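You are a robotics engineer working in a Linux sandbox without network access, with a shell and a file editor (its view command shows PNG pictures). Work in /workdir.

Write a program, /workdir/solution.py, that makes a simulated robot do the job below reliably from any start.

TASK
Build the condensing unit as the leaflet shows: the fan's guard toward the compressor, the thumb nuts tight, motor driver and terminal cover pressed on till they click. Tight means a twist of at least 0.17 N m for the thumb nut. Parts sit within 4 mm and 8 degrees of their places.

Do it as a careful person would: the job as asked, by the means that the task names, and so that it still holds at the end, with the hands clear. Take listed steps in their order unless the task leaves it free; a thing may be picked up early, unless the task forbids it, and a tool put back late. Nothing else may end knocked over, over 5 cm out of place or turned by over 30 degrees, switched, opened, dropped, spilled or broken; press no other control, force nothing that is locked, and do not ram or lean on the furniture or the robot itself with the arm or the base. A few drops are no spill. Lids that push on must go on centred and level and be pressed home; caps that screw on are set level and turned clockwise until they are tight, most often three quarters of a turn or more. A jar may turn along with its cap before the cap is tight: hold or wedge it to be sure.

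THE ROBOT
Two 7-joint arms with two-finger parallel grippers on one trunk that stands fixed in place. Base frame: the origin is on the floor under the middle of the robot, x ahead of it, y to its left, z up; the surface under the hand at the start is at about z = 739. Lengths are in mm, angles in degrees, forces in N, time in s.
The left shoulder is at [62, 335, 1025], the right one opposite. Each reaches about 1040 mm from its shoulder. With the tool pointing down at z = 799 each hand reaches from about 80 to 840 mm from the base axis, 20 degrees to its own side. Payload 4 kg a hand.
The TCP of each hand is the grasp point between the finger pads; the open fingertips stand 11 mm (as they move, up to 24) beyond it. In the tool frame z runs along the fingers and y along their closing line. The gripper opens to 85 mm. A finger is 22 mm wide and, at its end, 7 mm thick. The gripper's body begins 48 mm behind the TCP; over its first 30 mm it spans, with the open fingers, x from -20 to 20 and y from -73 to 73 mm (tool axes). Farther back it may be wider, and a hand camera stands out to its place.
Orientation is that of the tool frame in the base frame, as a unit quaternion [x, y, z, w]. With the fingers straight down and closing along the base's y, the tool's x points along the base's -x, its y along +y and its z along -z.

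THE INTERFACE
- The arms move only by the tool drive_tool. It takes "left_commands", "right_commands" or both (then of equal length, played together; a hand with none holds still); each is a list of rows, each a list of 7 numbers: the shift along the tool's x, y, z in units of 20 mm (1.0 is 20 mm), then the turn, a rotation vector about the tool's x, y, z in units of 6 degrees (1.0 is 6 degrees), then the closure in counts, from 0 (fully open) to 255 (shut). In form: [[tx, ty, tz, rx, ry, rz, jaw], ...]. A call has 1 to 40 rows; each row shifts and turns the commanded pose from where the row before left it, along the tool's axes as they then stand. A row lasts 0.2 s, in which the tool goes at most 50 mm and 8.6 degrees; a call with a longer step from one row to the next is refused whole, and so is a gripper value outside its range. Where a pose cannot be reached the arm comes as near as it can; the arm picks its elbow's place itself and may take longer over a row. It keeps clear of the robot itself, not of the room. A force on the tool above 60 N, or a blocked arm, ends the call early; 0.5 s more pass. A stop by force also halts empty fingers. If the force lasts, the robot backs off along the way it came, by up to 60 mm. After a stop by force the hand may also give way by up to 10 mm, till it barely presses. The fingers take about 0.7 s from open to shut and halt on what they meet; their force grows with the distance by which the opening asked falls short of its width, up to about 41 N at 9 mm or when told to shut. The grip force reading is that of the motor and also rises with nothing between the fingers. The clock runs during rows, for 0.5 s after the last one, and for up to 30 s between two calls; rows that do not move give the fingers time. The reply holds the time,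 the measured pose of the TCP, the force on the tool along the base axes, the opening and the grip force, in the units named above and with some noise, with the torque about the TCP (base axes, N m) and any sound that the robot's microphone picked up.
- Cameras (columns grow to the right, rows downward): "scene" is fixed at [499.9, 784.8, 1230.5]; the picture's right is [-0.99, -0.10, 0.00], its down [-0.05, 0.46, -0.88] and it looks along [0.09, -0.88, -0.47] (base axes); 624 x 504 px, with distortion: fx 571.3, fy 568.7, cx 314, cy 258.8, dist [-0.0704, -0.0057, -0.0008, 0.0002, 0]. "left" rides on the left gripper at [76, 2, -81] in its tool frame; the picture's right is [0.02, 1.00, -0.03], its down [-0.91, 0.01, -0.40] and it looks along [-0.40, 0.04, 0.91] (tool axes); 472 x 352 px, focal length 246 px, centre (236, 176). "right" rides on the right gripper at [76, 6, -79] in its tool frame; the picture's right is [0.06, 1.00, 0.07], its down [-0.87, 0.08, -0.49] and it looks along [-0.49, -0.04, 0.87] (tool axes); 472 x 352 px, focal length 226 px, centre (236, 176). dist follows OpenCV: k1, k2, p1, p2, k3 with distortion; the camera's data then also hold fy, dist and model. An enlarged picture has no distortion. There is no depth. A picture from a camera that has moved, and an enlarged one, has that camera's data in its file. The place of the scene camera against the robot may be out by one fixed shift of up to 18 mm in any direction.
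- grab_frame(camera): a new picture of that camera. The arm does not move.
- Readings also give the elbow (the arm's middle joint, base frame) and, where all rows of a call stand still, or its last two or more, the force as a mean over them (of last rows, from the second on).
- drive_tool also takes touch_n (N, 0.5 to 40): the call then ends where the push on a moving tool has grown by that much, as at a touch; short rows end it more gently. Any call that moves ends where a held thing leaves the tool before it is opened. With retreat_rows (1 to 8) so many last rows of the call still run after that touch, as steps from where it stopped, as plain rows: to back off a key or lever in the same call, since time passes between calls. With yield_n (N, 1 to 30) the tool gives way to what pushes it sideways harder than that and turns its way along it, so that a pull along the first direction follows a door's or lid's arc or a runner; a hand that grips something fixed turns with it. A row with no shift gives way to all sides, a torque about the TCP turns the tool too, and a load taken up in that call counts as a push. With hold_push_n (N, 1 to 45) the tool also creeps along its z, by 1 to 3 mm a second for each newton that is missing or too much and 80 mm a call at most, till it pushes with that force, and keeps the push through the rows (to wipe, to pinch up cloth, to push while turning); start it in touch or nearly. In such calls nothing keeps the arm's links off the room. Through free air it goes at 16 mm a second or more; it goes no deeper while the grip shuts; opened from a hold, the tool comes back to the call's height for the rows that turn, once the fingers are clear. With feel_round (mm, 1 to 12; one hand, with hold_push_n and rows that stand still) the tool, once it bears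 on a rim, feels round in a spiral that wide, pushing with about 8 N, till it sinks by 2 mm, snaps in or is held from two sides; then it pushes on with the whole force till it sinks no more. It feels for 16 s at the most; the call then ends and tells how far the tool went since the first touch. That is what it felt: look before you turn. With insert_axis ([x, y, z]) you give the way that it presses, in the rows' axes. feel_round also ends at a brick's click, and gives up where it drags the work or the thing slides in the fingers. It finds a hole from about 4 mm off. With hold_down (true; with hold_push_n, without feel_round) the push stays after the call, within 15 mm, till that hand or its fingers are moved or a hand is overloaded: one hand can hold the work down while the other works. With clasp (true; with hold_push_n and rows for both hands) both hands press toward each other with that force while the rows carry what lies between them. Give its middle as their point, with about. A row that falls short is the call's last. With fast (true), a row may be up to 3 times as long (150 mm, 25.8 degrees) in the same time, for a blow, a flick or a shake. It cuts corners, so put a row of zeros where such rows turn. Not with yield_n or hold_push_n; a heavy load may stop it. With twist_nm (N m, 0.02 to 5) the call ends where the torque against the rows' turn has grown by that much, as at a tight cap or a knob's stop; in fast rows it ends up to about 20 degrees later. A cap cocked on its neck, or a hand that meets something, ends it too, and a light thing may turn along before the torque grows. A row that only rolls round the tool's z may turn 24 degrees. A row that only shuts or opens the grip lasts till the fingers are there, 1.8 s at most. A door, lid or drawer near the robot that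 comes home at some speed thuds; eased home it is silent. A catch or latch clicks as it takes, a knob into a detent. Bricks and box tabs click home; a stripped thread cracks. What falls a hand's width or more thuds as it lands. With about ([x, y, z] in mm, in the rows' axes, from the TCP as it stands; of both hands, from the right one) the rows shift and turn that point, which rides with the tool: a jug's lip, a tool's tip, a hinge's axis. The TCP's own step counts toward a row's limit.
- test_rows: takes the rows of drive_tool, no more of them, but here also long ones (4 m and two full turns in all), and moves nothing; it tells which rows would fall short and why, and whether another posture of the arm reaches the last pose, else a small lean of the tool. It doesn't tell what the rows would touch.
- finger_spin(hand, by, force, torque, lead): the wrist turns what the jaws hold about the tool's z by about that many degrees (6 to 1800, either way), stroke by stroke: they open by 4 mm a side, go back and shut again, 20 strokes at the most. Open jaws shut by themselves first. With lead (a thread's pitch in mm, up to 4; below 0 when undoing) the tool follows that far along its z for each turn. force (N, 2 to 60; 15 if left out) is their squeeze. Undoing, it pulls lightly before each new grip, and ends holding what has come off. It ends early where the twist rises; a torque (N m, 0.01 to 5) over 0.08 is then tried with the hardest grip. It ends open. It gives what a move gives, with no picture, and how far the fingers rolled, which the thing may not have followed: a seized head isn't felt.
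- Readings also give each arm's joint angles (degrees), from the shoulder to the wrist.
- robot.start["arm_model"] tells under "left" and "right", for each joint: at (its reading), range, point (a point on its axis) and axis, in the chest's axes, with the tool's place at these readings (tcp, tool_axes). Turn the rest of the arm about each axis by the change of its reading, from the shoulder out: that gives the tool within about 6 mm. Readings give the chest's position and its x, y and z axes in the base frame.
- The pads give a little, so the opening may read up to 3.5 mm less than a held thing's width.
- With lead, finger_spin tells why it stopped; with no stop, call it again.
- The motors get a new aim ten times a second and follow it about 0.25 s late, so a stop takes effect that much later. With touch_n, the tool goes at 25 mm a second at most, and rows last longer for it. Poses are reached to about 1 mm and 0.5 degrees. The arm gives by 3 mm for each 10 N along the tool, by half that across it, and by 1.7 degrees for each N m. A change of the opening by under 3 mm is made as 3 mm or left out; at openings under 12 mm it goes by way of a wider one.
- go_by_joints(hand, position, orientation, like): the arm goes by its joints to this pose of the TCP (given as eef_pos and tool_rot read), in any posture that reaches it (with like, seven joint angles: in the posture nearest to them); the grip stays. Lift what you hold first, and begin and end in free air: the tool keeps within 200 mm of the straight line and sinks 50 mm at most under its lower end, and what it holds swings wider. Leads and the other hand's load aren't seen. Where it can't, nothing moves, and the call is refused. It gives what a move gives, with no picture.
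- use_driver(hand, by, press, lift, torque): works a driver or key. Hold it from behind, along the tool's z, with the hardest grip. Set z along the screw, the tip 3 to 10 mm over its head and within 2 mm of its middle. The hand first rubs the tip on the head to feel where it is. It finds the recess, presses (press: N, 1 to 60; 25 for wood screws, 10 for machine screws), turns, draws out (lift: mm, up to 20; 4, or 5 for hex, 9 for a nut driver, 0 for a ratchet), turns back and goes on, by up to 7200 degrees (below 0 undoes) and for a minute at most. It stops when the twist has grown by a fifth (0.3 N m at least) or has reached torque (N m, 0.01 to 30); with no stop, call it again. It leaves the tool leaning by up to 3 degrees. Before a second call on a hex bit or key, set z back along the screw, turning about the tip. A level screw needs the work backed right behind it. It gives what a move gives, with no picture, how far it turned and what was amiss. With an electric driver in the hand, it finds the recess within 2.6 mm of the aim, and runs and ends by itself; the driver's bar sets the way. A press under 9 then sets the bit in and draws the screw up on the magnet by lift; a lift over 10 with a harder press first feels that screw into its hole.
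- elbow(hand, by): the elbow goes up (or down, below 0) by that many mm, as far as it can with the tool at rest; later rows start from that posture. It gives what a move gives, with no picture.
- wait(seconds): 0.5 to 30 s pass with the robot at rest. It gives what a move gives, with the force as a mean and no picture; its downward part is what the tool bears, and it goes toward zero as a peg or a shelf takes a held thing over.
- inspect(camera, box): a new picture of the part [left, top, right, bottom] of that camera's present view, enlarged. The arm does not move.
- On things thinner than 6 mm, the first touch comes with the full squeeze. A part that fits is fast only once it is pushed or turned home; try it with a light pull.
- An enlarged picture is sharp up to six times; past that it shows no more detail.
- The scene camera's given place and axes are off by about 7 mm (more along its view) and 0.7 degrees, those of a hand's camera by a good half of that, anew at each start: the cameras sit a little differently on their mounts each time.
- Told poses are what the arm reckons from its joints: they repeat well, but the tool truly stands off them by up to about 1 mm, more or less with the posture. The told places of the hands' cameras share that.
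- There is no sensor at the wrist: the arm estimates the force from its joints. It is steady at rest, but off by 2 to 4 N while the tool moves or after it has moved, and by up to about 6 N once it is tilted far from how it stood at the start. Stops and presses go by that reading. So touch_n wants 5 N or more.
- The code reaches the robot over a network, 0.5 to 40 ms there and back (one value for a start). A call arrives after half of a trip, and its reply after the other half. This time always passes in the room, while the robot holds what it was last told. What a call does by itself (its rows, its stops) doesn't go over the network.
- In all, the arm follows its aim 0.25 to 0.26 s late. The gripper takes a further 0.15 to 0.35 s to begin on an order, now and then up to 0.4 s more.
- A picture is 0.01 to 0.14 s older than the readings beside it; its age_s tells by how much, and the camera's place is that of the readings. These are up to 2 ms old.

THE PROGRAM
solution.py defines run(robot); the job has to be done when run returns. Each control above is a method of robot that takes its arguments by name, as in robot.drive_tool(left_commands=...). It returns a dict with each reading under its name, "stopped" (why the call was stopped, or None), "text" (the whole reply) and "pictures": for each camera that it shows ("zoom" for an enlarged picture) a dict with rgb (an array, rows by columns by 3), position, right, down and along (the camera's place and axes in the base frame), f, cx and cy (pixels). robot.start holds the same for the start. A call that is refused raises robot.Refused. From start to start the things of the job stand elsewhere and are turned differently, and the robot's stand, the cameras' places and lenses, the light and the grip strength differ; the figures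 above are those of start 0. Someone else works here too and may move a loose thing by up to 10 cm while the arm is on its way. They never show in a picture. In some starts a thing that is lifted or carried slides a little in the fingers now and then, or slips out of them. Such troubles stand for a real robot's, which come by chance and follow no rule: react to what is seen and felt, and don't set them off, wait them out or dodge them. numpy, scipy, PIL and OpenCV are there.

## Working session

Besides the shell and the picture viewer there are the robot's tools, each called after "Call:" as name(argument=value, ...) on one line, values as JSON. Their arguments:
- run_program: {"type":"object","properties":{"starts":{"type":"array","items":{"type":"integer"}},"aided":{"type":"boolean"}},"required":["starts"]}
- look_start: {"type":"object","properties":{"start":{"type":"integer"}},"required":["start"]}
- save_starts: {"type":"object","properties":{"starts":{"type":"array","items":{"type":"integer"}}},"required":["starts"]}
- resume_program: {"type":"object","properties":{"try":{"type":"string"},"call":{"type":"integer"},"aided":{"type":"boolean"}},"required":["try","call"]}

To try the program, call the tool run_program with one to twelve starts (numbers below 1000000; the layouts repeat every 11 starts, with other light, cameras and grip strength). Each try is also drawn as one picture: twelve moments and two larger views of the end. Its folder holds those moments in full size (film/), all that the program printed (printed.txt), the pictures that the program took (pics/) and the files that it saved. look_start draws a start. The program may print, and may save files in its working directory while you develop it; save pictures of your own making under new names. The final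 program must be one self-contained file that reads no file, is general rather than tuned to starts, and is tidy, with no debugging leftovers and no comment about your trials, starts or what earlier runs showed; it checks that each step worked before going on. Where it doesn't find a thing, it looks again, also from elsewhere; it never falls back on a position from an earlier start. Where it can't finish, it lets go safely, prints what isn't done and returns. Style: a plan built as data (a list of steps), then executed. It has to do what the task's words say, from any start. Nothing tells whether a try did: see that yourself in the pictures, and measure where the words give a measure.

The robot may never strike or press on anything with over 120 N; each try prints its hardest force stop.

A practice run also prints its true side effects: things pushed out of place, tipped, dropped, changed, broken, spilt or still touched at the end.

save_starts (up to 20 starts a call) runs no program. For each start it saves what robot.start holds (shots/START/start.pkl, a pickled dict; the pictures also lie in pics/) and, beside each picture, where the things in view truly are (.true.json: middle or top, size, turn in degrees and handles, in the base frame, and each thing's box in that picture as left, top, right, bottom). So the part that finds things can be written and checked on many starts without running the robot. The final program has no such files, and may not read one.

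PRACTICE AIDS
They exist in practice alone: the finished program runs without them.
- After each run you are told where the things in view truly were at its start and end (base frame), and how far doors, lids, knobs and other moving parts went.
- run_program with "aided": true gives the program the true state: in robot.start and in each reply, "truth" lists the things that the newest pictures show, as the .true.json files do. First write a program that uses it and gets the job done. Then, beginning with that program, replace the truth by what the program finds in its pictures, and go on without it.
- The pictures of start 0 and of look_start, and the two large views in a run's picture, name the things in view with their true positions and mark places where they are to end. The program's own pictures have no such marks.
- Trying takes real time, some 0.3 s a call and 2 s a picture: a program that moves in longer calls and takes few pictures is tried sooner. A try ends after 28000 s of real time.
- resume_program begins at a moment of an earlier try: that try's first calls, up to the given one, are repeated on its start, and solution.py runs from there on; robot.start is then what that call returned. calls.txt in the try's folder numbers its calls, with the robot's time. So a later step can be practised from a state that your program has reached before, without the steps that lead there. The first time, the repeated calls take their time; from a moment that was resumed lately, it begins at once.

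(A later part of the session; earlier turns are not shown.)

View /workdir/view/ex.png

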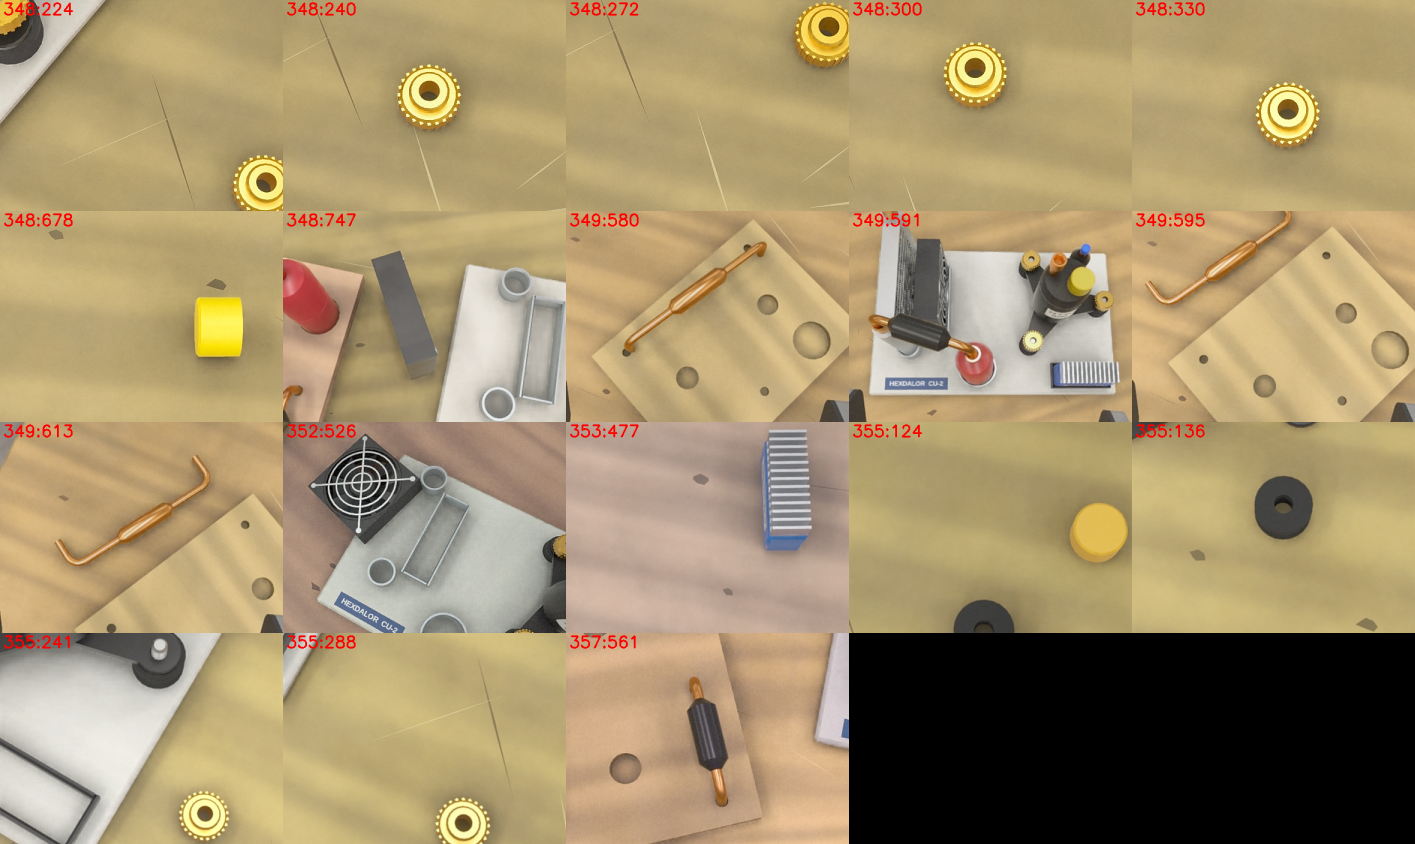

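View /workdir/runs/049_start352/film.png

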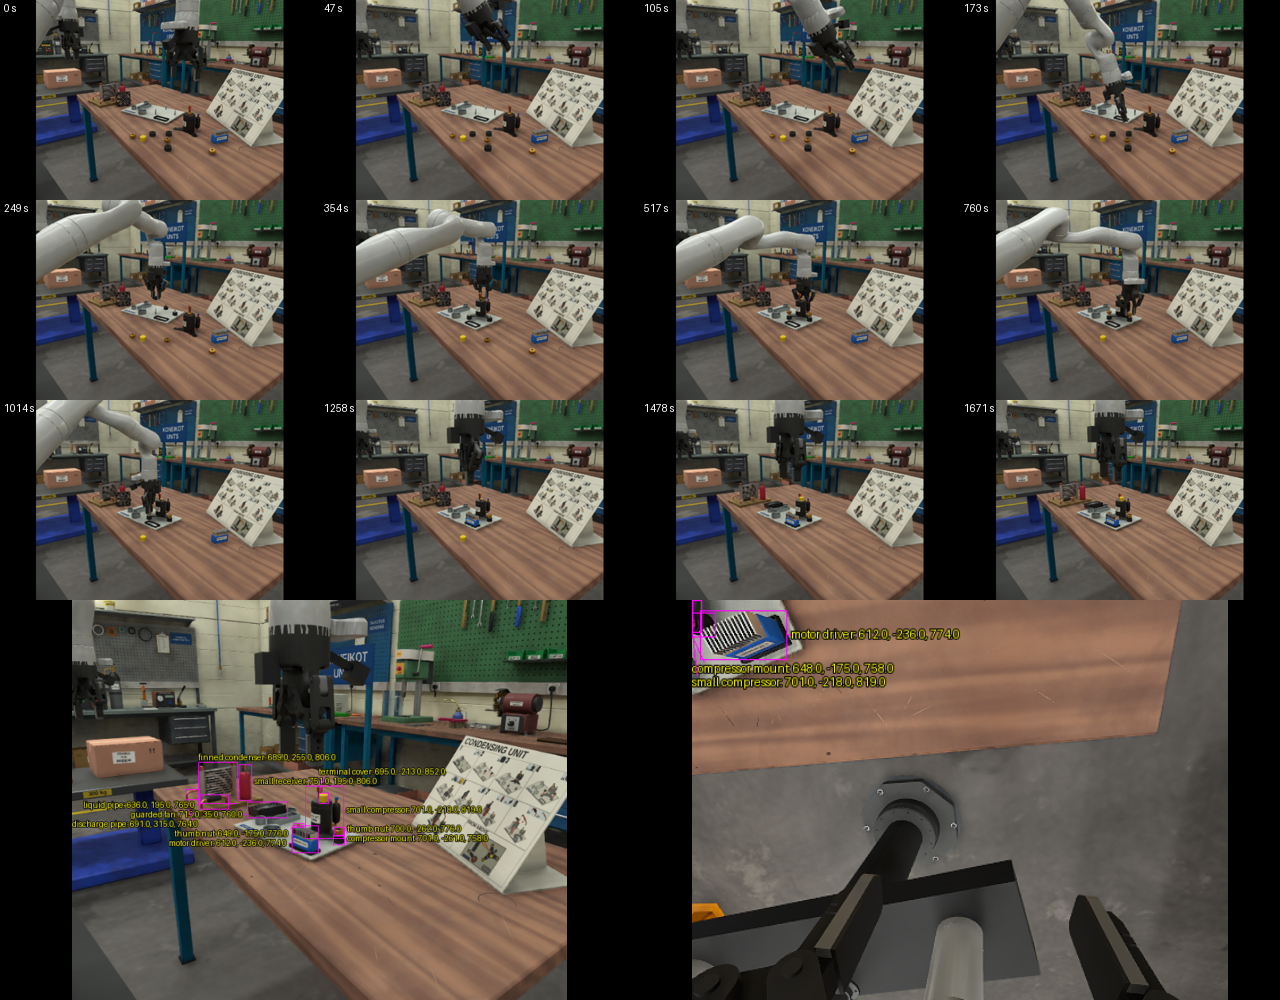

